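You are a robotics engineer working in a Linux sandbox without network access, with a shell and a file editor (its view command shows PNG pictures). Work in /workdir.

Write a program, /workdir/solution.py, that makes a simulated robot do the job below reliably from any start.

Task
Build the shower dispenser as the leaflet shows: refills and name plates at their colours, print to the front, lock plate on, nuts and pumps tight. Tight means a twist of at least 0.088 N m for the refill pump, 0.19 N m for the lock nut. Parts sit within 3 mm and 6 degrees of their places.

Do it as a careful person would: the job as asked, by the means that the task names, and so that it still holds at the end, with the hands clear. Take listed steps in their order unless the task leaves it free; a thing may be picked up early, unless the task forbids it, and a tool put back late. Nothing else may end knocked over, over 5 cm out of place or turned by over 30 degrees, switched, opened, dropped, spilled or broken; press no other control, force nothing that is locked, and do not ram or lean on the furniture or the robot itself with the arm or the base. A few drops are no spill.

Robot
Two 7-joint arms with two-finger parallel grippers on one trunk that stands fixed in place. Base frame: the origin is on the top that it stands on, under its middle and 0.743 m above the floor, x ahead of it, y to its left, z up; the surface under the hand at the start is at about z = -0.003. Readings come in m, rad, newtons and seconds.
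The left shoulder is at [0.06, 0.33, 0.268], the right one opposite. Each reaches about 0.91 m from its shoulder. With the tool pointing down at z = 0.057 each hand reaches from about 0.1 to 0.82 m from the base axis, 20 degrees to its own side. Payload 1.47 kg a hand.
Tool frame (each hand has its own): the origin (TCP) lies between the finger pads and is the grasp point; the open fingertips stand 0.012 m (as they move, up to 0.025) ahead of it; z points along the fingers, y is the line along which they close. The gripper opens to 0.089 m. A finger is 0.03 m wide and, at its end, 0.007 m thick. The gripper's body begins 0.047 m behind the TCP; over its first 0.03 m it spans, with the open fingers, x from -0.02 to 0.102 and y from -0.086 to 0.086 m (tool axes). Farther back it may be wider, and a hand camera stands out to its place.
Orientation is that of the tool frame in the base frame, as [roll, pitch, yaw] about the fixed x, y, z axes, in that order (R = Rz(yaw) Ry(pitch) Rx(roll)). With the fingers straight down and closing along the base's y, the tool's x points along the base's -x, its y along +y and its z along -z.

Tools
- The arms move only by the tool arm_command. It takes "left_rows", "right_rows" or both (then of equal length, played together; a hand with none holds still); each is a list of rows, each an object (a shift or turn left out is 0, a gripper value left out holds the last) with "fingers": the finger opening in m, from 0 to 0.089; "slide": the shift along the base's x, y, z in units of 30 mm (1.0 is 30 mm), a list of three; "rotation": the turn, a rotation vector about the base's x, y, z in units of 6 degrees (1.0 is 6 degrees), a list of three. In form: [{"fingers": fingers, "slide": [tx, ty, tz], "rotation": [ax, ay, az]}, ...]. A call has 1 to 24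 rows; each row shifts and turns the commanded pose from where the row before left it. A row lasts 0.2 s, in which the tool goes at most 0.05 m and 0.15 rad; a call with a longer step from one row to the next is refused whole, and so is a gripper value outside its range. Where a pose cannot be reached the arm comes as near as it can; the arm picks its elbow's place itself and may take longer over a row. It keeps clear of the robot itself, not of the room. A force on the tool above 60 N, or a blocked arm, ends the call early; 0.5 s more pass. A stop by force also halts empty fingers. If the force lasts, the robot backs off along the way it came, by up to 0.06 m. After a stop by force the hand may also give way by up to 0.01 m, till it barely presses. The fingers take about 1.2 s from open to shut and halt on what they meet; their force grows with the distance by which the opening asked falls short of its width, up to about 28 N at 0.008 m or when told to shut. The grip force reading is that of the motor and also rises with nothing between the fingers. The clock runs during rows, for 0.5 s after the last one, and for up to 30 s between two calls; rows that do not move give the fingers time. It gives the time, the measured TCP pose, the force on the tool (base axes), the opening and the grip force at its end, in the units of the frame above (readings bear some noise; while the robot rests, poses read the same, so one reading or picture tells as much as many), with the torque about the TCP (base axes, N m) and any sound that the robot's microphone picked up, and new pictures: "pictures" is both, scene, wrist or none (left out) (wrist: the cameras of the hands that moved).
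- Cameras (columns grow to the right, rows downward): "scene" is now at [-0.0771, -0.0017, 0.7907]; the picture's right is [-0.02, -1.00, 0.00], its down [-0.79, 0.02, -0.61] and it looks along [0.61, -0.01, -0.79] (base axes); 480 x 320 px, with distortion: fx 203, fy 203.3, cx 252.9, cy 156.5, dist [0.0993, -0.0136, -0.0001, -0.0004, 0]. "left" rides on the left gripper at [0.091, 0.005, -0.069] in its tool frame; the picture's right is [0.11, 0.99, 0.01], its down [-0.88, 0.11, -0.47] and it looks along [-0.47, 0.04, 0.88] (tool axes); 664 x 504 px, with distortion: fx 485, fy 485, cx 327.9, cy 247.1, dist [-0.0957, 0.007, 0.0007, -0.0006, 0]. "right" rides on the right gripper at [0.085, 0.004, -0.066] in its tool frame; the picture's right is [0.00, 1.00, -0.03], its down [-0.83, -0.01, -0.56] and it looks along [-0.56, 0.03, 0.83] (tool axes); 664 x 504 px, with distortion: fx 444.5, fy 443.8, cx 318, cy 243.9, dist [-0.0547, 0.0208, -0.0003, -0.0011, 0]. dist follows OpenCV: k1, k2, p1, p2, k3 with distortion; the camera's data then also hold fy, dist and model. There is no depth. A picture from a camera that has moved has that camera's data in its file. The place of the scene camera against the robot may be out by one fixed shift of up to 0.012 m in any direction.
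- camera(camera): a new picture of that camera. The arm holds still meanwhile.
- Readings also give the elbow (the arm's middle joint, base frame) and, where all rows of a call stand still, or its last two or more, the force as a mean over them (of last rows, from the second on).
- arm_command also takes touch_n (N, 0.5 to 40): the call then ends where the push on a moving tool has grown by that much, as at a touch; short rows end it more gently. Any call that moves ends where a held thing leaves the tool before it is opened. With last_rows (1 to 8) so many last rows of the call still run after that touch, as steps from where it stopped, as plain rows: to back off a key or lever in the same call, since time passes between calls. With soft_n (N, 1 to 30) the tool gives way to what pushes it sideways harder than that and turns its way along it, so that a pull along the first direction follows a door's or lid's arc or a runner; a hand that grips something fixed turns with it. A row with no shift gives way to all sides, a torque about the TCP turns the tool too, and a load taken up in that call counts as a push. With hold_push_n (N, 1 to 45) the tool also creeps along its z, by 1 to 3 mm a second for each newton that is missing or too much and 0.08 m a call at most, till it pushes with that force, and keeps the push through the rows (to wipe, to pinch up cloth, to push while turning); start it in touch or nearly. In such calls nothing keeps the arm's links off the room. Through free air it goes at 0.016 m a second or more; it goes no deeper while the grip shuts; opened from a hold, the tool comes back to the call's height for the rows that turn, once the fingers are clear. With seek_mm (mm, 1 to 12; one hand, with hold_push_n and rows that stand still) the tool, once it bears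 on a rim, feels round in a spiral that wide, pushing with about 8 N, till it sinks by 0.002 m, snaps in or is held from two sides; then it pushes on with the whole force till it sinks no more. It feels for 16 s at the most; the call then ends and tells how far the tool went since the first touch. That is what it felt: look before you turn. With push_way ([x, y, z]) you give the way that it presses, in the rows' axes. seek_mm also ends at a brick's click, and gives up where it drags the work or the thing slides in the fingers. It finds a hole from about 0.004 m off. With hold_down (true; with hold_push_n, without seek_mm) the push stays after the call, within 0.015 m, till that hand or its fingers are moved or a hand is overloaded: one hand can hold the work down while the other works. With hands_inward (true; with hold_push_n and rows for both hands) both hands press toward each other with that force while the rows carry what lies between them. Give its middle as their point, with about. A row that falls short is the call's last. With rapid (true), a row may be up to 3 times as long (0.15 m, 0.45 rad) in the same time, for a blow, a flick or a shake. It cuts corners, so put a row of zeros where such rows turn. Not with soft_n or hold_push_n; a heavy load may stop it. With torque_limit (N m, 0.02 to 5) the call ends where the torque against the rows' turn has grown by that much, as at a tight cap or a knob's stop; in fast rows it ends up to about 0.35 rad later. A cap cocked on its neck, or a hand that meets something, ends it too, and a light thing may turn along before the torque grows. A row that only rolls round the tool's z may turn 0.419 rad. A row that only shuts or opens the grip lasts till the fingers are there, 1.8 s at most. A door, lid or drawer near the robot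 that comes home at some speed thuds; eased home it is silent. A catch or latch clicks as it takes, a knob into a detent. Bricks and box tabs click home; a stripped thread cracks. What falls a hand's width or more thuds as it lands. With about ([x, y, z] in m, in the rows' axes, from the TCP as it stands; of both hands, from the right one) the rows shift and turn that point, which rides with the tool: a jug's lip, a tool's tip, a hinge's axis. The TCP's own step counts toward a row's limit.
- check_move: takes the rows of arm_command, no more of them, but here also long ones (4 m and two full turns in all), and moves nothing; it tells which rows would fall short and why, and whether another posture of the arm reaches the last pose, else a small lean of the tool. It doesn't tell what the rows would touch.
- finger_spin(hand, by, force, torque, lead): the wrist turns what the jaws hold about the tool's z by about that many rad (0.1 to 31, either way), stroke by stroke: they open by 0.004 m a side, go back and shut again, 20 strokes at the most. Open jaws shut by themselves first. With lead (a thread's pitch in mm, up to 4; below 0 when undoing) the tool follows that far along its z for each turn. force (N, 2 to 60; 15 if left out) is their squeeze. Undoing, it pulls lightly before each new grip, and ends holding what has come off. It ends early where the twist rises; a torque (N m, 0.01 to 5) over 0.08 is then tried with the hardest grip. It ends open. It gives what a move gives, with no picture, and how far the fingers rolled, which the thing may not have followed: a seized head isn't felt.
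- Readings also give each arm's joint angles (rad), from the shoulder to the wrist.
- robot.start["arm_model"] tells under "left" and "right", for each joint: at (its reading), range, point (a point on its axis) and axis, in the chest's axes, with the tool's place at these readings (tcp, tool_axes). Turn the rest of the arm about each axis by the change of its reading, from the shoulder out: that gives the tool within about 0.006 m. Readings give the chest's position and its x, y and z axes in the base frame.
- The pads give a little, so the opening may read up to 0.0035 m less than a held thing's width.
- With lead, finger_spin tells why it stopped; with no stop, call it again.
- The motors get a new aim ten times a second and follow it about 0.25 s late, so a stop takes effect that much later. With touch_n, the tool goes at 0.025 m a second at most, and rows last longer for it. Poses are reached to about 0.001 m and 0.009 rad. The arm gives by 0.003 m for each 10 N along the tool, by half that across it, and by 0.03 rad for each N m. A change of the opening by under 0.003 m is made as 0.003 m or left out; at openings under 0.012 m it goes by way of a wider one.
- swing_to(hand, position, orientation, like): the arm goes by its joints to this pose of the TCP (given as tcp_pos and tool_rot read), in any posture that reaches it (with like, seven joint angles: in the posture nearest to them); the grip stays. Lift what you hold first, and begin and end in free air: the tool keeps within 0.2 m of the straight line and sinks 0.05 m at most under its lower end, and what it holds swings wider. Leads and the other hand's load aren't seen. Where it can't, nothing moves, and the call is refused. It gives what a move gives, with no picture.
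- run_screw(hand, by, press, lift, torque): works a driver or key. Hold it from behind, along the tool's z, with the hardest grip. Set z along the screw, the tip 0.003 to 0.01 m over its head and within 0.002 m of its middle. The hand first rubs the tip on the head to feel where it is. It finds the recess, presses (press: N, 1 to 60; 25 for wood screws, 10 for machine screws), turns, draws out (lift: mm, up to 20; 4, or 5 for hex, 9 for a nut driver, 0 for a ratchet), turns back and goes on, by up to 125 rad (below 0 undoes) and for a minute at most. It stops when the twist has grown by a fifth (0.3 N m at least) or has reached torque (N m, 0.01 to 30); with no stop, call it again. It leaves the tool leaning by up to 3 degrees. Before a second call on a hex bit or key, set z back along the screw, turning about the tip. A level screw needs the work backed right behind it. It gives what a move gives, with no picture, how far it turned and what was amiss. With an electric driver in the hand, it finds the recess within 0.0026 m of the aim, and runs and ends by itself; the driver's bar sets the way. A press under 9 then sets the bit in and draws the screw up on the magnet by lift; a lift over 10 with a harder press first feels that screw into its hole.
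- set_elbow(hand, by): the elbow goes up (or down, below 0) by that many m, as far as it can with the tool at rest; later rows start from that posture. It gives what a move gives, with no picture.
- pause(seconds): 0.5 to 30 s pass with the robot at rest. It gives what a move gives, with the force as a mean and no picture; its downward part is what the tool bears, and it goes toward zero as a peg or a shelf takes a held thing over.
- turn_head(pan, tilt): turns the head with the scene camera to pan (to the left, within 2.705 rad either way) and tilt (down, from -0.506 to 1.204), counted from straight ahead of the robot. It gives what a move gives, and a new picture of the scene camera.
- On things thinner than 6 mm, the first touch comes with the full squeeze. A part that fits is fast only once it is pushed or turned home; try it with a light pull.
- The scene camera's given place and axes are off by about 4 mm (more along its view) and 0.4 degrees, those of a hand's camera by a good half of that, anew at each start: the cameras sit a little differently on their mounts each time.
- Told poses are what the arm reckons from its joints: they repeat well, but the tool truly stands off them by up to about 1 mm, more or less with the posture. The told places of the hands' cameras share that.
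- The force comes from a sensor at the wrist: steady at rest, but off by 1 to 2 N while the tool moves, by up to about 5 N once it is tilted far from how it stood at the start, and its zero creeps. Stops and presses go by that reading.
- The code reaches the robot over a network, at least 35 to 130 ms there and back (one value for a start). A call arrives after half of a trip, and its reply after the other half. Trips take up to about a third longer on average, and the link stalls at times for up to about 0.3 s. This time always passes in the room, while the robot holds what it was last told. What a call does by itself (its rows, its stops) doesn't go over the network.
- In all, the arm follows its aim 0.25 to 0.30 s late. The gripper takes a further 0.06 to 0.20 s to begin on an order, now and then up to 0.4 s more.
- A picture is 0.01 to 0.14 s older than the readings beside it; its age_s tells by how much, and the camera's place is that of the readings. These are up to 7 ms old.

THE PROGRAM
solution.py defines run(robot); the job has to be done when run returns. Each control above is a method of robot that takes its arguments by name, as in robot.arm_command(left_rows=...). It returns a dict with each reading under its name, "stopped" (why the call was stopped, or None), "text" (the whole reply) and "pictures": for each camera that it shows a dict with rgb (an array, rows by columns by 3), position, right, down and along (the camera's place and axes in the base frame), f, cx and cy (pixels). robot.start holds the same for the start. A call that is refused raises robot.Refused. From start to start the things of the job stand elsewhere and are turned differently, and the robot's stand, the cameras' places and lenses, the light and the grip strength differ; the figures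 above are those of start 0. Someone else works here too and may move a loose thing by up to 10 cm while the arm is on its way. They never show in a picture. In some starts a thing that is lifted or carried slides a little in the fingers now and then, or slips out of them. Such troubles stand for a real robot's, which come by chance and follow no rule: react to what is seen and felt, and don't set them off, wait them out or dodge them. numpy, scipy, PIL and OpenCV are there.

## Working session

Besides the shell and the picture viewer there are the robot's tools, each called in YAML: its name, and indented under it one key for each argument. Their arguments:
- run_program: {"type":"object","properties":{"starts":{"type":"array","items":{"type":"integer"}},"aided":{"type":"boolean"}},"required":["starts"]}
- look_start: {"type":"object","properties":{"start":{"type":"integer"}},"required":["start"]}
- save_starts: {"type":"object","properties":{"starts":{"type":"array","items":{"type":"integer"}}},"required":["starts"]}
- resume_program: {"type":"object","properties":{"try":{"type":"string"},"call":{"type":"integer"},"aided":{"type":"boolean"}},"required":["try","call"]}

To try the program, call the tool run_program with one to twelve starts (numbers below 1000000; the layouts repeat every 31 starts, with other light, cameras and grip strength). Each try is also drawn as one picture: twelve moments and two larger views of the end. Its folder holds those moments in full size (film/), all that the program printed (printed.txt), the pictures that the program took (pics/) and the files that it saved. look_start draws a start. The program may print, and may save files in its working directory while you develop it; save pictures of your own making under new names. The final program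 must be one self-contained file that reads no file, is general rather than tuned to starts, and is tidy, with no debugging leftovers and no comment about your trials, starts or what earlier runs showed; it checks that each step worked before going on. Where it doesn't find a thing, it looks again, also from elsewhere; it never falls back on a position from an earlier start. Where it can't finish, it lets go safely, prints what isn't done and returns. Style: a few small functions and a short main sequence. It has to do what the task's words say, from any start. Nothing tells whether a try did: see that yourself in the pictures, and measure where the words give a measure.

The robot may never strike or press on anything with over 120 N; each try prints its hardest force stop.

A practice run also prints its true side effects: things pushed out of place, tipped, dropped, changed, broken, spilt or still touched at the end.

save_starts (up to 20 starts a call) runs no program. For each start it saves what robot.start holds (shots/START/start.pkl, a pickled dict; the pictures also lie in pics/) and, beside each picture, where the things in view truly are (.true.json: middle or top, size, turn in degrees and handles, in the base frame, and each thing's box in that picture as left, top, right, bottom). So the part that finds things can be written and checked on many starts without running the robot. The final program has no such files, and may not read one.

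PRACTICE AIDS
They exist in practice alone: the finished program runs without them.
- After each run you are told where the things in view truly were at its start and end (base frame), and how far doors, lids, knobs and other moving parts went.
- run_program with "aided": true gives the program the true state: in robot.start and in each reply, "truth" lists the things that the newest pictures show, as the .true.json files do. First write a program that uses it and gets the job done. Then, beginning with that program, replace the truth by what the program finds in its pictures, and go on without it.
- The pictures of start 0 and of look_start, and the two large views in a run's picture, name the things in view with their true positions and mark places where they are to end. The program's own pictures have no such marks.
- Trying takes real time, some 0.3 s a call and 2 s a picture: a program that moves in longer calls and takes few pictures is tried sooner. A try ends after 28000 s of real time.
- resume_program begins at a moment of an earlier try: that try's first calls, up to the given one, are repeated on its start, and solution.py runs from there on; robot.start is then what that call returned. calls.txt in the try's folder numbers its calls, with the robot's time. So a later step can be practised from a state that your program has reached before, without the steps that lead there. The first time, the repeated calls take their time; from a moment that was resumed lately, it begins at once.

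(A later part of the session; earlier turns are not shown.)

```bash
cd /workdir && cat src/f_handling.py src/g_job.py
```

```text
# ---------------------------------------------------------------- choosing a grasp

# A seat is a pose against its mate; a grasp is the tool's pose against the part.
Job = namedtuple('Job', 'part mate seat')
Plan = namedtuple('Plan', 'arm part grasp mate seat')


def jaw_room(bench, arm, part, pose, grasp):
    """How much room the hand has round the part at that pose, and with which opening."""
    hold, tool = HOLDS[part.kind], pose @ grasp
    if arm.stretch(frame(z=hold.rise) @ tool) > FARTHEST:
        return -np.inf, 0
    way, width = bench.way_up(arm, tool, part.at(inv(grasp))), hold.width * part.size
    options = [(-np.inf, 0)]
    for play in (12, 5, 2.2):
        if play > max(options)[0]:
            gap = bench.clearance(hand_shape(width + 2 * play), way, part)
            options.append((min(play, gap), width + 2 * play))
    return max(options)


def ease(bench, arm, part, pose, grasp):
    """How well the arm can hold the part at that pose."""
    room, tool = jaw_room(bench, arm, part, pose, grasp)[0], pose @ grasp
    strain = 15 * max(0, abs(arm.wrist(tool)) - WRIST_RANGE) + 10 * norm(tool[:2, 2]) + (arm.stretch(tool) / 450) ** 4
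    strain += 12 * sum(norm((tool - miss)[:3, 3]) < 12 and norm(turn_between(tool, miss)) < 0.5 for miss in bench.missed)
    return room - strain if room > 1.5 else -np.inf


def grasps(part, pitches=None):
    hold = HOLDS[part.kind]
    reach = hold.depth - fingertip(hold.width * part.size)
    return [frame(z=hold.height * part.size) @ down(yaw, pitch) @ frame(z=reach - 12 * abs(pitch))
            for yaw, pitch in product(hold.yaws, pitches or hold.pitches)]


def choose(bench, parts, mate, seats):
    """The easiest way to take one of the parts to one of the seats, if there is any."""
    known = {}

    def cached(arm, part, pose, grasp):
        key = arm, *np.round(pose @ grasp, 2).flat
        if key not in known:
            known[key] = ease(bench, arm, part, pose, grasp)
        return known[key]

    def score(plan):
        blind = 8 * (plan.part.kind == 'name plate' and plan.grasp[1, 0] > 0)
        return sum(cached(plan.arm, plan.part, pose, plan.grasp) for pose in (plan.part.pose, mate.pose @ plan.seat)) - blind

    best = max((Plan(arm, part, grasp, mate, seat)
                for part in parts for arm, grasp, seat in product(bench.arms, grasps(part), seats)), key=score)
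    return best if score(best) > -np.inf else None


def choose_relay(bench, part, mate, seats):
    """A way to stand the part on a free spot, from where it can be taken to its seat."""
    for spot in free_spots(bench):
        table = Thing('table', frame(*spot))
        stances = [frame(rz=yaw) for yaw in turns(1 if part.kind == 'nut' else 8)]
        while stances and (plan := choose(bench, [part], table, stances)):
            standing = part.at(table.pose @ plan.seat)
            if bench.clearance(part.shape, [standing.pose], part) > 15 and choose(bench, [standing], mate, seats):
                return plan
            stances = [stance for stance in stances if stance is not plan.seat]
    raise Setback(f'no hand can take the {part} to its seat')


# ---------------------------------------------------------------- handling

def inspect(bench, part):
    """Measures a loose part from opposite sides, and goes on round it until its print is seen."""
    arm = bench.left if part.place[1] > 0 else bench.right
    views, others = [], bench.others(part) + part.holders()
    first = heading(part.pose[:, 1]) + (pi / 4 if part.kind == 'refill' else 0)
    for turn in (0, pi / 2, pi / 4, -pi / 4):
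        views += [bench.look(arm, part.core().mean(0), first + turn + side) for side in (0, pi)]
        part.pose = confirm(part, views, others, (0, 0.12, -0.12), sigma=(3, 3, 2, 0, 0, 0.1)).pose
        if part.kind not in PRINT:
            return
        for yaw in turns(SYMMETRY[part.kind]):
            turned = part.at(part.pose @ frame(rz=yaw))
            if max(lettering(turned, view, others) for view in views) > 0.05:
                part.pose = turned.pose
                return
    raise Setback(f'no print is seen on the {part}')


def pick(bench, plan):
    arm, part, grasp = plan[:3]
    opening = jaw_room(bench, arm, part, part.pose, grasp)[1]
    above = frame(z=part.surface()[:, 2].max() + 35 - (part.pose @ grasp)[2, 3])
    bench.travel(arm, part.pose @ grasp)
    arm.grip(opening)
    bench.descend(arm, above @ part.pose @ grasp)
    leeway = 3, 3, 0.3, 0, 0, 0.02 * (part.kind != 'nut')
    part.pose = confirm(part, [arm.picture()], bench.others(part) + part.holders(), sigma=leeway).pose
    bench.missed.append(part.pose @ grasp)
    arm.move(above @ part.pose @ grasp, part.pose @ grasp, touch_n=4)
    arm.grip(0)
    if abs(arm.width - HOLDS[part.kind].width * part.size) > 2.5:
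        arm.grip(opening)
        raise Setback(f'the jaws did not close on the {part}')
    bench.missed.pop()
    x, _, z = apply(inv(arm.pose), (part.pose @ grasp)[:3, 3])
    arm.load, arm.picked_at = part.at(frame(x, 0, z) @ inv(grasp)), part.pose
    bench.loose.remove(part)


def see_load(bench, arm):
    """Sees how the load sits in the fingers. Returns the picture and the load as it is in it."""
    view, load = arm.picture(), arm.load.at(arm.pose @ arm.load.pose)
    if arm.width < 3:
        raise Setback(f'the {load} has left the fingers')
    others, pivot = bench.others(), arm.pose @ frame(z=15)
    yaw = 0.02 if load.kind in ('name plate', 'pump') else 0.003
    steady, steady_fit = refine(load, [view], others, sigma=(0.7, 0.3, 0, 0, 0.004, yaw), slack=0, pivot=pivot)
    slid, slid_fit = best(refine(load.at(frame(z=-drop) @ load.pose), [view], others,
                                 sigma=(2, 0.3, 3, 0, 0.05, yaw), slack=10, pivot=pivot) for drop in (0, 8, 22, 36))
    load = slid if slid_fit > steady_fit + 0.12 else steady
    arm.load.pose = inv(arm.pose) @ load.pose
    return view, load


def take_aim(bench, arm, mate):
    view, load = see_load(bench, arm)
    bench.move_stand(confirm(bench.stand, [view], bench.others(bench.stand) + [load], sigma=(2, 2, 0, 0, 0, 0.01)).pose)
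    if mate is not bench.stand:
        mate.pose = refine(mate, [view], bench.others(mate) + [load], sigma=(1, 1, 0, 0, 0, 0), slack=2)[0].pose


def let_go(bench, arm):
    opening = jaw_room(bench, arm, arm.load, arm.pose @ arm.load.pose, inv(arm.load.pose))[1]
    arm.load = None
    arm.grip(max(opening, arm.width + 4))


def set_down(bench, arm, pose):
    """Stands the load on whatever is under that pose."""
    bench.travel(arm, pose @ inv(arm.load.pose))
    see_load(bench, arm)
    tool = pose @ inv(arm.load.pose)
    arm.push(*bench.way_up(arm, frame(z=3) @ tool, arm.load)[::-1], tool, frame(z=-6) @ tool, touch_n=3)
    bench.loose.append(arm.load.at(arm.pose @ arm.load.pose))
    let_go(bench, arm)


def insert(bench, plan):
    """Lowers the load into its seat, feeling for it if need be, and lets go."""
    arm, entry = plan.arm, HOLDS[plan.part.kind].entry * plan.part.size

    def tool(height):
        return frame(z=height) @ plan.mate.pose @ plan.seat @ inv(arm.load.pose)

    def stuck():
        return (arm.pose - tool(0))[2, 3] > max(entry / 2, 2)

    bench.travel(arm, tool(0))
    take_aim(bench, arm, plan.mate)
    bench.descend(arm, tool(entry + 12))
    take_aim(bench, arm, plan.mate)
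    arm.push(*map(tool, (entry + 6, entry + 3, entry, entry - 2, 0.5, -1, -2.5)), touch_n=4)
    if stuck():
        arm.rows([{}] * 4, hold_push_n=4, push_way=[0, 0, -1])
        see_load(bench, arm)
    if stuck():
        arm.rows([{}] * 2, hold_push_n=5, push_way=[0, 0, -1], seek_mm=3)
    if stuck() or norm((arm.pose - tool(0))[:2, 3]) > 5:
        raise Setback(f'the {plan.part} does not go into its seat')
    let_go(bench, arm)


def check_seat(bench, arm, part):
    """Makes sure that the part is where its pose says. Returns it as it is seen."""
    views = [arm.picture()]
    for turn in (0.6, -0.6, None):
        seen, fit = best(refine(part.turned(yaw), views, bench.others(part), sigma=(1, 1, 0.5, 0, 0, 0.05))
                         for yaw in ((0, 0.1, -0.1) if part.kind == 'pump' else (0,)))
        if fit > GOOD_FIT and norm(seen.place - part.place) < 3:
            return seen
        if turn:
            views.append(bench.look(arm, part.place, heading(-bench.stand.pose[:, 1]) + turn, height=260))
    raise Setback(f'the {part} is not in its place')


# ---------------------------------------------------------------- threads

def wind_up(arm, part, way):
    """Opens round a threaded part and winds the wrist up for a stroke: way 1 undoes it, -1 tightens it."""
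    tools = [part.pose @ grasp for grasp in grasps(part, pitches=[0])]
    start = max(tools, key=lambda tool: (-way * arm.wrist(tool) - WRIST_RANGE) % (2 * pi))
    turn = arm.wrist(start) - arm.wrist(arm.aim)
    arm.grip(THREADS[part.kind].opening * part.size)
    arm.move(start @ frame(rz=turn), touch_n=5)
    arm.roll(turn, 0.4)
    return inv(arm.pose) @ part.pose


def tighten(arm, twist):
    """Turns on in small steps until two readings in a row show the twist, or the wrist is at its end."""
    while arm.wrist(arm.pose) > -WRIST_RANGE - 0.2:
        arm.rows([{'rotation': [0, 0, -0.25], 'fingers': 0}])
        if arm.twist > twist:
            arm.call('pause', seconds=0.5)
            if arm.twist > twist - 0.02:
                return True


def screw(arm, part):
    """Turns a part that has caught on its thread, stroke by stroke, until it is tight."""
    snug = False
    for _ in range(20):
        held, slack = wind_up(arm, part, -1), arm.twist
        arm.grip(0 if snug else HOLDS[part.kind].width * part.size - 2)
        snug = snug or arm.roll(-WRIST_RANGE - arm.wrist(arm.pose), 0.2, torque_limit=0.07)
        tight = snug and tighten(arm, slack + THREADS[part.kind].twist)
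        part.pose = frame(*part.place, rz=heading((arm.pose @ held)[:, 0]))
        if tight:
            arm.grip(THREADS[part.kind].opening * part.size + 6)
            return
    raise Setback(f'the {part} does not get tight')


def unscrew(arm, part):
    """Undoes a threaded part and lifts it off."""
    for _ in range(6):
        held = wind_up(arm, part, 1)
        arm.grip(0)
        arm.roll(WRIST_RANGE - arm.wrist(arm.pose), 0.2)
        part.pose = frame(*part.place, rz=heading((arm.pose @ held)[:, 0]))
    part.pose = frame(z=THREADS[part.kind].travel * part.size) @ part.pose
    held = wind_up(arm, part, 1)
    arm.grip(0)
    arm.move(frame(z=20) @ arm.aim, touch_n=4)
    arm.load, arm.picked_at = part.at(held), part.pose


# ---------------------------------------------------------------- the job

def persist(tries, action, *arguments):
    for left in reversed(range(tries)):
        try:
            return action(*arguments)
        except Setback as setback:
            if not left:
                raise
            print(f'Once more, as {setback}.')


def seats_for(bench, job):
    """The poses against its mate in which the part is let go."""
    kind = job.part.kind
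    start = job.seat @ frame(z=THREADS[kind].travel * job.part.size) if kind in THREADS else job.seat
    yaws = [bench.pump_turn] if kind == 'pump' else [0] if kind in PRINT else turns(SYMMETRY[kind])
    return [start @ frame(rz=yaw) for yaw in yaws]


def fetch(bench, job, may_relay):
    """Picks up a part for the job, after standing it elsewhere if that is needed and allowed."""
    seats = seats_for(bench, job)
    for _ in range(3):
        alike = [thing for thing in bench.loose if str(thing) == str(job.part)]
        if not alike:
            raise Setback(f'no {job.part} is to be seen')
        plan = choose(bench, alike, job.mate, seats)
        part = plan.part if plan else alike[0]
        inspect(bench, part)
        if plan := choose(bench, [part], job.mate, seats):
            pick(bench, plan)
        if plan or not may_relay:
            return plan
        relay = choose_relay(bench, part, job.mate, seats)
        pick(bench, relay)
        set_down(bench, relay.arm, relay.mate.pose @ relay.seat)
    raise Setback(f'the {job.part} cannot be brought within reach')


def seat_part(bench, job, plan):
    persist(3, insert, bench, plan)
    job.part.pose = job.mate.pose @ frame(z=(job.seat - plan.seat)[2, 3]) @ plan.seat


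def fasten(bench, job, plan):
    """Screws the part tight. A pump is started again from another angle until its nozzle ends up to the front."""
    for again in (True, True, False):
        start = job.part.pose
        screw(plan.arm, job.part)
        job.part.pose = check_seat(bench, plan.arm, job.part).pose
        if job.part.kind != 'pump':
            return
        bench.pump_turn = turn_between(job.part.pose, start)[2]
        if not again or abs(turn_between(bench.stand.pose, job.part.pose)[2]) < 0.08:
            return
        unscrew(plan.arm, job.part)
        seat_part(bench, job, plan._replace(seat=seats_for(bench, job)[0]))


def install(bench, job, may_relay):
    if plan := fetch(bench, job, may_relay):
        seat_part(bench, job, plan)
        if job.part.kind in THREADS:
            fasten(bench, job, plan)
        else:
            check_seat(bench, plan.arm, job.part)
        bench.wanted.remove(job.part)
        bench.mounted.append(job.part)


def free_hands(bench):
    """Puts back what a hand still holds."""
    for arm in bench.arms:
        with suppress(Setback):
            if arm.load and arm.width > 3:
                set_down(bench, arm, arm.picked_at)
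        arm.load = None


def attempt(bench, job, may_relay):
    """Tries the job once. After a setback it frees the hands and looks at everything anew."""
    try:
        install(bench, job, may_relay)
    except Setback:
        free_hands(bench)
        survey(bench)
        raise


def do_step(bench, jobs):
    """Fits the parts of one step of the leaflet, the farthest first; one that is hemmed in waits for the others."""
    jobs = sorted(jobs, key=lambda job: -norm((job.mate.pose @ job.seat)[:3, 3] - bench.left.shoulder))
    for may_relay, job in product((False, False, True), jobs):
        if job.part in bench.wanted:
            persist(4, attempt, bench, job, may_relay)


def leaflet_steps(stand, tags):
    def job(kind, colour, mate, *place):
        return Job(Thing(kind, frame(), stand.size, colour), mate, frame(*np.multiply(place, stand.size)))

    refills = [job('refill', tags[x], stand, x, 0, DECK) for x in BAYS]
    return [refills,
            [job('name plate', tags[x], stand, x, SLOT_Y, DECK) for x in BAYS],
            [job('lock plate', None, stand, 0, 0, POST_TOP)],
            [job('nut', 'brass', stand, x, 0, NUT_SEAT) for x in POSTS],
            [job('pump', None, refill.part, 0, 0, PUMP_SEAT) for refill in refills]]


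def run(robot):
    bench = Bench(robot)
    try:
        tags = persist(3, get_bearings, bench)
        steps = leaflet_steps(bench.stand, tags)
        bench.wanted = [job.part for jobs in steps for job in jobs]
        survey(bench)
        for jobs in steps:
            do_step(bench, jobs)
        print('The dispenser is built.')
    except Setback as setback:
        print(f'Stopped, as {setback}. Not fitted: {", ".join(map(str, bench.wanted)) or "all parts"}.')
    free_hands(bench)
    for arm in bench.arms:
        with suppress(Setback):
            persist(2, bench.park, arm)
```

```bash
cd /workdir && cat dev/tail.py dev/resume.py dev/rv.py dev/t13.py dev/lg.sh dev/ed.py build.sh dev/truth.py dev/st.py; ls; ls tries 2>/dev/null | tail -20
```

```text
# ---- development only
import pickle as _pk, sys as _sys, time as _time, traceback as _tb, base64 as _b64
np.set_printoptions(precision=1, suppress=True, linewidth=200)
_L = open('log.txt', 'w'); _S = dict(n=0, clock=0, fits=[], views=[])
def _who(k=2):
    names = []; f = _sys._getframe(k)
    while f and len(names) < 3:
        if f.f_code.co_name not in ('rows', 'push', 'confirm', '<listcomp>', 'g', 'persist', '<genexpr>', 'best', 'seat_part', 'attempt', 'install', 'do_step', 'fetch'): names.append(f.f_code.co_name)
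        f = f.f_back
    return '<'.join(names)
def _log(*a): print(_S['n'], '%.0f' % _S['clock'], *a, file=_L, flush=True)
_print = print
def print(*a, **k):
    if 'file' not in k: _log('##', *a); a = (_S['n'],) + tuple(str(x)[:170] for x in a)
    _print(*a, **k)
def _ang(P): return np.degrees([heading(P[:, 0]), np.arccos(min(1, abs(P[2, 2])))])
class _Spy:
    def __init__(s, r): s.r = r; s.Refused = r.Refused; s.start = r.start
    def __getattr__(s, name):
        def g(**k):
            _S['n'] += 1
            try: r = getattr(s.r, name)(**k)
            except s.Refused as e: _log('REFUSED', name, k, e); raise
            if 'clock' in r: _S['clock'] = r['clock']
            h = k.get('hand') or ('left' if 'left_rows' in k else 'right' if 'right_rows' in k else None)
            if h: _log(' ', _who(3), h[0], np.multiply(r[h + '_tcp_pos'], 1000), 'y%.1f' % np.degrees(r[h + '_tool_rot'][2]), 'F', r[h + '_force'], 'T', r[h + '_ft_torque'][2], 'w%.1f' % (r[h + '_width'] * 1000), np.array(r[h + '_joint angles']) if name == 'swing_to' else '', (r['stopped'] or '')[:130])
            extra = [x for x in r['text'].split('\n') if x and not x.startswith(('left', 'right', 'chest', 'head', 'clock', 'stopped', 'pic', 'truth'))]
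            if extra and name != 'camera': _log('   TEXT', str(extra)[:300])
            if name == 'camera' and 'truth' in r: _S['truth'] = r['truth']
            return r
        return g
def _wrap(name, after):
    f = globals()[name]
    def g(*a, **k):
        t = _time.process_time(); r = f(*a, **k); _S['dt'] = _time.process_time() - t; after(r, *a, **k); return r
    globals()[name] = g
_T = lambda t: t and (t.kind, t.pose.copy(), t.size, t.colour)
_vinit = View.__init__
def _vi(s, picture, arm):
    _vinit(s, picture, arm); s.n = _S['n']
    _pk.dump((s.n, {k: v for k, v in picture.items() if k != 'rgb'}, cv2.imencode('.png', picture['rgb'])[1], arm.name, arm.pose, arm.width, _S.get('truth')), _V); _V.flush()
View.__init__ = _vi
_V = open('views.pkl', 'wb'); _F = open('fits.pkl', 'wb')
def _ref(r, thing, views, others=(), **k):
    _pk.dump((_S['n'], _who(3), _T(thing), [(v.n, v.arm.mount_error, v.arm.grey) for v in views], list(map(_T, others)), k, _T(r[0]), r[1]), _F); _F.flush()
    r[0].note = ('FIT', _who(3), thing, '%.2f' % r[1], r[0].place, _ang(r[0].pose), 'd', r[0].place - thing.place, np.degrees(turn_between(thing.pose, r[0].pose)))
    if _sys._getframe(2).f_code.co_name != '<genexpr>': _log(*r[0].note)
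_wrap('best', lambda r, f: r[0] and _log(*r[0].note))
_sinit = Setback.__init__
Setback.__init__ = lambda s, *a: (_sinit(s, *a), _log('SETBACK', _who(2), *a))[0]
_wrap('refine', _ref)
_wrap('fit_edges', lambda r, *a: len(r[0]) > 6 and _log('CALFIT %.2f' % r[1]))
_wrap('calibrate', lambda r, b, arm, v: _log('CAL', arm.name, b.stand.place, _ang(b.stand.pose), '%.4f' % b.stand.size, arm.mount_error[:3, 3], np.degrees(turn_between(frame(), arm.mount_error)), 'dt%.0f' % _S['dt']))
_wrap('choose', lambda p, *a: _log('PLAN', p and (p.arm.name, str(p.part), _ang(p.grasp), [(np.round(jaw_room(a[0], p.arm, p.part, P, p.grasp), 1), '%.1f' % p.arm.wrist(P @ p.grasp)) for P in (p.part.pose, p.mate.pose @ p.seat)]), 'dt%.1f' % _S['dt']))
_wrap('survey', lambda r, b: _log('SURVEY', [str(t) for t in b.loose], 'dt%.0f' % _S['dt']))
def _done(r, b, job, *k):
    _log('DONE' if job.part in b.mounted else 'DEFER', job.part); _save(b)
def _save(b):
    _pk.dump((_S['n'], [(a.mount_error, a.grey) for a in b.arms], _T(b.stand), _T(b.leaflet), list(map(_T, b.mounted)), list(map(_T, b.loose))), _C); _C.flush()
_C = open('states.pkl', 'wb')
_wrap('install', _done)
_wrap('free_hands', lambda r, b: (_log('FREED'), _save(b)))
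_wrap('survey', lambda r, b: _save(b))
_RESUME = None
if _RESUME:
    _st = _pk.loads(_b64.b64decode(_RESUME)); _S['n'] = _st[0]; _steps = leaflet_steps; _survey = survey
    def get_bearings(b):
        for a, c in zip(b.arms, _st[1]): a.mount_error, a.grey = c
        b.stand, b.leaflet = Thing(*_st[2]), Thing(*_st[3]); _S['b'] = b
        return dict(zip(BAYS, TAGS))
    def leaflet_steps(stand, tags):
        steps = _steps(stand, tags)
        for job in sum(steps, []):
            for m in _st[4]:
                if m[0] == job.part.kind and norm((m[1] - job.mate.pose @ job.seat)[:3, 3]) < 9: job.part.pose = m[1]; _S['b'].mounted.append(job.part)
        return steps
    def survey(b):
        b.wanted = [p for p in b.wanted if p not in b.mounted]; _survey(b)
_run = run
def run(robot):
    try: _run(_Spy(robot))
    except Exception: _print(_tb.format_exc()[-900:])
    print('clock', _S['clock'], 'cpu %.0f' % _time.process_time())
import sys,pickle,base64,os,glob
sys.argv[1]=sys.argv[1].replace('_','_start')
f=open(f'/workdir/runs/{sys.argv[1]}/states.pkl','rb');S=[]
while True:
    try: S.append(pickle.load(f))
    except EOFError: break
print([s[0] for s in S]);s=[s for s in S if s[0]==int(sys.argv[2])][0]
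os.system('/workdir/build.sh');t=open('/workdir/solution.py').read()
open('/workdir/solution.py','w').write(t.replace('_RESUME = None','_RESUME = %r'%base64.b64encode(pickle.dumps(s))))
import sys,pickle,glob,time; sys.path.insert(0,'/workdir/dev')
from mont import mont
from types import SimpleNamespace as NS
for f in sorted(glob.glob('/workdir/src/*.py')): exec(open(f).read())
np.set_printoptions(precision=2,suppress=True,linewidth=200)
def stream(p):
    f=open(p,'rb')
    while True:
        try: yield pickle.load(f)
        except Exception: return
class Run:
    def __init__(s,name):
        s.d=glob.glob('/workdir/runs/'+name.replace('_','_start') if 'start' not in name else name)[0]
        s.V={v[0]:v for v in stream(s.d+'/views.pkl')};s.F=list(stream(s.d+'/fits.pkl'));s.c={}
        s.cal={}
        for f in s.F:
            for n,m,g in f[3]: s.cal[s.V[n][3]]=(m,g)
    def view(s,n,m=None,g=None):
        _,pic,png,name,pose,w,tr=s.V[n]
        if m is None: m,g=s.cal[name]
        v=View(dict(pic,rgb=cv2.imdecode(png,1)),NS(pose=pose,width=w,mount_error=m,grey=g,name=name));v.n=n;v.truth=tr
        return v
    def fit(s,f):
        n,who,t,vs,oth,k,res,sh=f
        return NS(n=n,who=who,thing=Thing(*t),views=[s.view(*v) for v in vs],others=[Thing(*o) for o in oth],k=k,res=Thing(*res),share=sh)
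    def at(s,n): return [s.fit(f) for f in s.F if f[0]==n]
def overlay(v,things,others=(),size=500,pad=15,focus=None):
    UV=[]
    for t in things:
        P,_=outline(t.shape,apply(inv(t.pose),v.pose[:3,3]),2);P=apply(t.pose,P);UV.append(v.pixels(P[v.sees(P,[o for o in others if norm(o.place-t.place)>6])]))
    uv=np.vstack(UV);fo=uv if focus is None else v.pixels(things[focus].surface())
    if len(fo)<3: return np.zeros((10,10,3),np.uint8)
    lo=np.clip(fo.min(0)-pad,0,[600,440]).astype(int);hi=np.maximum(fo.max(0)+pad,lo+20).astype(int)
    im=v.lens['rgb'][lo[1]:hi[1],lo[0]:hi[0]];z=size/max(im.shape)
    im=cv2.resize((255*(im/255)**0.75).astype(np.uint8),None,fx=z,fy=z,interpolation=cv2.INTER_CUBIC)
    for u,c in zip(UV,[(255,0,0),(0,255,0),(255,255,0)]*9):
        for p in (u-lo+.5)*z-.5: cv2.circle(im,tuple(np.round(p*16).astype(int)),14,c,-1,cv2.LINE_AA,4)
    return im
if __name__=='__main__':
    ims=[]
    for a in sys.argv[1:]:
        if '_' in a: R=Run(a);continue
        if a[0]=='v': ims.append(cv2.resize(R.view(int(a[1:])).lens['rgb'],(500,380),interpolation=cv2.INTER_AREA));continue
        F=R.at(int(a))
        for v in F[0].views[-3:]: ims.append(overlay(v,[f.res for f in F],F[-1].others,focus=0,pad=30))
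    mont(ims,3)
# offline planning over all layouts from the truth
from rv import *
from truth import truth
def bench_of(L):
    T=truth(L);b=Bench(NS(start=pickle.load(open('/workdir/shots/0/start.pkl','rb'))));t=T['dispenser stand'][0];s=t['size'][0]/.2216
    def mk(t,kind,col=None,dy=0,dz=0): return Thing(kind,frame(*np.multiply(t['centre'][:2],1000),t['foot_top_z'][0]*1000+dz*s,rz=np.radians(t['yaw']))@frame(y=dy*s),s,col)
    b.stand=mk(t,'stand',dy=13.7);t=T['shower dispenser leaflet'][0]
    b.leaflet=Thing('leaflet',frame(*np.multiply(t['centre'][:2],1000),t['foot_top_z'][0]*1000,rz=np.radians(t['yaw']))@frame(y=-96,rx=np.radians(65)))
    for n,c in zip(('shampoo','conditioner','body wash'),TAGS): b.loose+=[mk(t,'refill',c) for t in T.get(n+' refill',[])]+[mk(t,'name plate',c) for t in T.get(n+' plate',[])]
    b.loose+=[mk(t,'lock plate') for t in T.get('lock plate',[])]+[mk(t,'nut','brass') for t in T.get('lock nut',[])]+[mk(t,'pump',None,3.5,50) for t in T.get('refill pump',[])]
    return b
if __name__=='__main__':
  for L in range(31):
    b=bench_of(L);o=[];t0=time.time()
    for jobs in leaflet_steps(b.stand,dict(zip(BAYS,TAGS))):
        jobs=sorted(jobs, key=lambda job: -norm((job.mate.pose @ job.seat)[:3, 3] - b.left.shoulder))
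        for at,job in product(range(2),jobs):
            if job.part in b.mounted: continue
            seats=seats_for(b,job)
            al=[t for t in b.loose if str(t)==str(job.part)];p=al and choose(b,al,job.mate,seats)
            if p: o.append(p.arm.name[0]+'%.0f/%.0f'%tuple(jaw_room(b,p.arm,p.part,P,p.grasp)[0] for P in (p.part.pose,p.mate.pose@p.seat)))
            elif at==0 and al: o.append('.');continue
            else: o.append('RELAY'+str([[round(max(-9,max(jaw_room(b,a,x,P or x.pose,g)[0] if P is None else jaw_room(b,a,x,P,g)[0] for g in grasps(job.part) for x in al))) for a in b.arms] for P in (None,job.mate.pose@seats[0])]) if al else '?')
            if al: b.loose.remove(p.part if p else al[0])
            job.part.pose=job.mate.pose@job.seat;b.mounted.append(job.part)
        o.append('|')
    if 'RELAY' in str(o): print(L,*[x for x in o if '/' not in x],'%.0fs'%(time.time()-t0))
#!/bin/sh
awk -v a=$2 -v b=$3 '$1>=a && $1<=b' /workdir/runs/$(echo $1 | sed 's/_/_start/')/log.txt | sed -e 's/<run//g; s/; the commanded pose.*//; s/<fetch<install//; s/<install//; s/<do_step//; s/stopped in row \([0-9]*\) ([a-z]* hand): /STOP\1 /; s/the force on the tool changed.*/touch/; s/the torque grew.*/torque/; s/it sank and bears.*/sank/; s/np.float64//g; s/  */ /g; s/\[ /[/g' | cut -c1-${4:-170}
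def sub(f,*pairs):
    p='/workdir/'+(f if '/' in f else 'src/'+f);s=open(p).read()
    for a,b in zip(pairs[::2],pairs[1::2]):
        assert s.count(a)==1,(s.count(a),a)
        s=s.replace(a,b)
    open(p,'w').write(s)
def between(f,a,b,new):
    p='/workdir/'+(f if '/' in f else 'src/'+f);s=open(p).read();i=s.index(a);j=s.index(b,i) if b else len(s)
    open(p,'w').write(s[:i]+new+s[j:])
#!/bin/sh
cd /workdir; cat src/*.py > solution.py; [ "$1" = final ] || cat dev/tail.py >> solution.py; python3 -m py_compile solution.py && wc -l solution.py; rm -rf __pycache__
import json,numpy as np
def truth(s):
    seen={}
    for c in ['scene','left','right']:
        for t in json.load(open(f'/workdir/shots/{s%31}/pics/000_{c}.true.json'))['things']:
            seen[(t['name'],tuple(t['centre']))]=t
    T={}
    for t in seen.values(): T.setdefault(t['name'],[]).append(t)
    return T
from rv import *
from collections import defaultdict
from itertools import groupby
G=defaultdict(list)
for d in sorted(glob.glob('/workdir/runs/'+sys.argv[1]+'_*')):
    for (n,who,kind),F in groupby(stream(d+'/fits.pkl'),lambda f:(f[0],f[1].split('<')[0],f[2][0])):
        F=list(F);b=max(F,key=lambda f:f[7]);a=F[0]
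        if who=='see_load':
            load=kind
            if b[7]>a[7]+.1: print(d[-7:],n,kind,'%.2f %.2f'%(a[7],b[7]),(b[6][1]-a[2][1])[:3,3].round(1),np.degrees(turn_between(a[2][1],b[6][1])).round(1))
        if who not in('detect','find_stand'): G[who,kind,load if who=='take_aim' else ''].append(b[7])
for k in sorted(G): print(*k,len(G[k]),np.percentile(G[k],[0,10,50,100]))
build.sh
dev
pics
runs
shots
solution.py
src
start0
stats.py
```

View /workdir/start0/pics/000_scene.png

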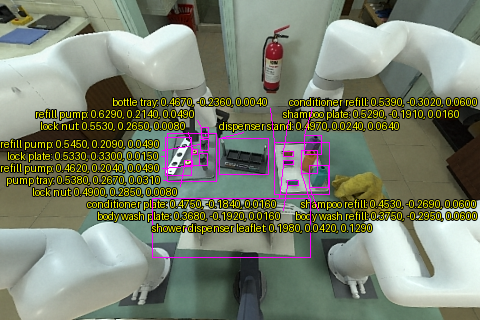

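```bash
cd /workdir && dev/lg.sh 024_52 271 318 190 | grep -v "TEXT\|picture" | head -70
```

```text
271 544 FIT see_load<take_aim<insert teal name plate 0.83 [595. 47.1 29.8] [106.1 0.1] d [0.2 -0.1 0. ] [0. -0.1 0.3]
271 544 FIT see_load<take_aim<insert teal name plate 0.85 [595.6 47.2 30.2] [105.8 0.8] d [0.9 0. 0.4] [0.2 -0.9 0. ]
271 544 FIT take_aim<insert stand 0.75 [560.1 -19.5 -7. ] [105.6 0. ] d [0.2 -0.2 0. ] [0. 0. 0.]
272 547 insert l [595.6 47.1 52.6] y15.2 F [-0.5, -0.8, 0.9] T 0.0 w42.0 STOP6 touch
273 548 insert l [595.9 47.2 52.3] y15.2 F [-2.1, 0.9, 4.8] T -0.03 w42.0 
275 550 FIT see_load<insert teal name plate 0.81 [596.2 46.4 11.9] [105.3 0.5] d [-0.3 -0. 0. ] [-0. 0. -0.3]
275 550 FIT see_load<insert teal name plate 0.83 [596.5 46.4 12.3] [105.3 0.6] d [-0. -0. 0.4] [-0.1 0.5 -0.2]
276 567 insert l [594.1 47.3 52.1] y15.2 F [-3.1, -3.5, 6.0] T 0.06 w42.0 
276 567 SETBACK insert the teal name plate does not go into its seat
276 567 ## Once more, as the teal name plate does not go into its seat.
277 569 move<fly<travel l [595.1 52.4 231. ] y15.2 F [-1.0, 0.0, 0.3] T 0.0 w42.0 
277 569 SETBACK move<fly<travel the left arm fell short
277 569 ## Once more, as the left arm fell short.
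278 570 move<fly<travel l [595.4 52.3 235.2] y15.2 F [-1.0, 0.2, 0.1] T 0.0 w42.0 
279 571 swing<fly<travel l [595.2 47.2 235.8] y15.6 F [-0.9, -0.3, 0.7] T -0.01 w42.0 [0.5 0.5 -0. 1.4 0. 1.3 0.8] 
280 572 move<fly<travel l [595. 47.4 235.8] y15.7 F [-1.0, -0.3, 0.3] T 0.0 w42.0 
282 573 FIT see_load<take_aim<insert teal name plate 0.84 [595.3 46.9 195.4] [105.8 0.2] d [0.2 0.1 -0. ] [0. -0.1 -0. ]
282 573 FIT see_load<take_aim<insert teal name plate 0.85 [595.8 47. 195.9] [105.8 0.3] d [0.7 0.1 0.5] [-0. 0.2 -0. ]
282 573 FIT take_aim<insert stand 0.82 [558.7 -20. -7. ] [106.1 0. ] d [-1.4 -0.5 0. ] [0. 0. 0.5]
283 581 move<descend<insert l [592.9 47.3 69.9] y16.2 F [-1.0, -0.2, 0.4] T 0.0 w42.0 
285 582 FIT see_load<take_aim<insert teal name plate 0.65 [593.5 47. 29.2] [106.5 0.2] d [0.4 0.2 -0. ] [0. -0. 0.1]
285 582 FIT see_load<take_aim<insert teal name plate 0.81 [594.6 47.3 17.6] [106.4 1.6] d [1.5 0.5 -3.6] [0.5 -1.6 0.1]
285 582 FIT take_aim<insert stand 0.70 [558.8 -19.9 -7. ] [106.1 0. ] d [0.2 0.1 0. ] [0. 0. 0.]
286 585 insert l [593.4 46.9 58.3] y16.2 F [-0.7, 0.0, 0.8] T 0.01 w42.0 STOP7 touch
287 586 grip<let_go<insert l [593.4 46.8 58.2] y16.1 F [-0.7, 0.1, -0.1] T 0.01 w66.1 
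289 587 FIT check_seat teal name plate 0.13 [594. 46.9 5.6] [106. 0.] d [0.5 0.1 -0. ] [0. 0. -0.1]
290 589 move<fly<travel l [592.7 47. 220.1] y16.1 F [-0.7, -0.1, 0.2] T -0.02 w66.1 
291 591 swing<fly<travel l [676. 147.1 259.8] y50.8 F [-1.1, 0.6, 0.1] T 0.0 w66.1 [0.3 0.6 -0. 1.1 0. 1.4 1.2] 
292 592 grip<look<check_seat l [676.1 147.3 260. ] y50.6 F [-0.7, 0.0, 0.0] T -0.02 w88.9 
294 593 FIT check_seat teal name plate 0.13 [593.8 46.9 5.6] [105.8 0. ] d [0.4 0.2 -0. ] [0. 0. -0.3]
295 596 swing<fly<travel l [641.4 41.9 259.9] y-18.3 F [-0.7, 0.6, 0.6] T -0.01 w88.9 [0.4 0.7 0. 1. -0. 1.5 0.1] 
297 597 FIT check_seat teal name plate 0.32 [595.6 47.5 5.2] [105.9 0. ] d [2.2 0.7 -0.4] [0. 0. -0.2]
297 597 SETBACK check_seat the teal name plate is not in its place
297 597 FREED
298 600 swing<fly<park l [289.6 369.7 380. ] y46.1 F [-0.6, -0.2, 0.1] T 0.0 w88.9 [-0.2 -0.8 -0. 2.3 0. 1.7 0.6] 
299 602 swing<fly<travel r [480.5 -109.5 340.1] y90.1 F [-0.3, -0.3, -0.4] T 0.0 w88.9 [0.4 -0. 0.1 1.7 -0. 1.4 -1.1] 
302 606 swing<fly<travel r [609.9 -240. 340.4] y0.0 F [-0.1, 0.0, -0.5] T -0.02 w88.9 [0.2 0.3 -0. 1.4 0. 1.5 0.2] 
305 610 swing<fly<travel r [479.9 -370.2 340.3] y-90.0 F [0.0, -0.2, -0.6] T 0.0 w88.9 [-0.1 -0.2 0. 1.9 0. 1.4 1.5] 
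308 613 swing<fly<park r [289.6 -369.7 380.1] y-45.9 F [-0.1, 0.2, -0.6] T 0.01 w88.9 [-0.2 -0.8 0. 2.3 0. 1.7 0.6] 
309 615 swing<fly<travel l [480.7 369.8 340.1] y89.9 F [-1.0, 0.1, 0.4] T 0.0 w88.9 [-0.1 -0.2 0. 1.9 0. 1.4 1.5] 
312 618 swing<fly<travel l [609.8 239.8 339.8] y0.0 F [-1.1, 0.0, 0.6] T 0.0 w88.9 [0.1 0.3 0. 1.4 -0. 1.5 0.2] 
315 622 swing<fly<travel l [479.8 110.1 339.8] y-89.9 F [-0.7, 0.0, 0.3] T 0.01 w88.9 [0.4 -0. 0.1 1.7 0. 1.4 -1.1] 
317 623 FIT survey stand 0.78 [558.3 -20. -6.7] [106. 0.] d [-0.5 -0.1 0.3] [0. 0. -0.2]
317 623 FIT detect<survey lock plate 0.89 [496.4 338.9 7.4] [15.3 0. ] d [0.4 -1.1 -1. ] [0. 0. -0.5]
317 623 FIT detect<survey pump 0.76 [409.8 225.1 47.5] [47.9 0. ] d [-0.2 -0.9 -0.3] [0. 0. -2.7]
317 623 FIT detect<survey pump 0.74 [491.1 220.2 47.6] [88.2 0. ] d [1.1 0.2 -0.1] [0. 0. -0.3]
317 623 FIT detect<survey pump 0.72 [549.1 209.1 44.7] [87.6 0. ] d [1.1 1.1 -3.1] [0. 0. -0.9]
317 623 FIT detect<survey teal name plate 0.27 [639.3 42.8 -3.7] [98.8 0. ] d [-0.7 0.8 0.1] [0. 0. 2.6]
317 623 FIT detect<survey brass nut 0.79 [543.8 293.5 -3.1] [-0. 0.] d [1.8 -2.5 0.7] [0. 0. -0.]
317 623 FIT detect<survey brass nut 0.76 [456.4 253.3 -3.4] [-0. 0.] d [2.4 -2.7 0.5] [0. 0. -0.]
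317 623 SURVEY ['lock plate', 'pump', 'pump', 'pump', 'brass nut', 'brass nut'] dt13
317 623 ## Once more, as the teal name plate is not in its place.
317 623 SETBACK run<<module> no teal name plate is to be seen
317 623 FREED
318 639 swing<fly<park l [290.2 370.1 379.7] y45.9 F [-1.1, -0.1, 0.5] T 0.0 w88.9 [-0.2 -0.8 0. 2.3 0. 1.7 0.6] 
```

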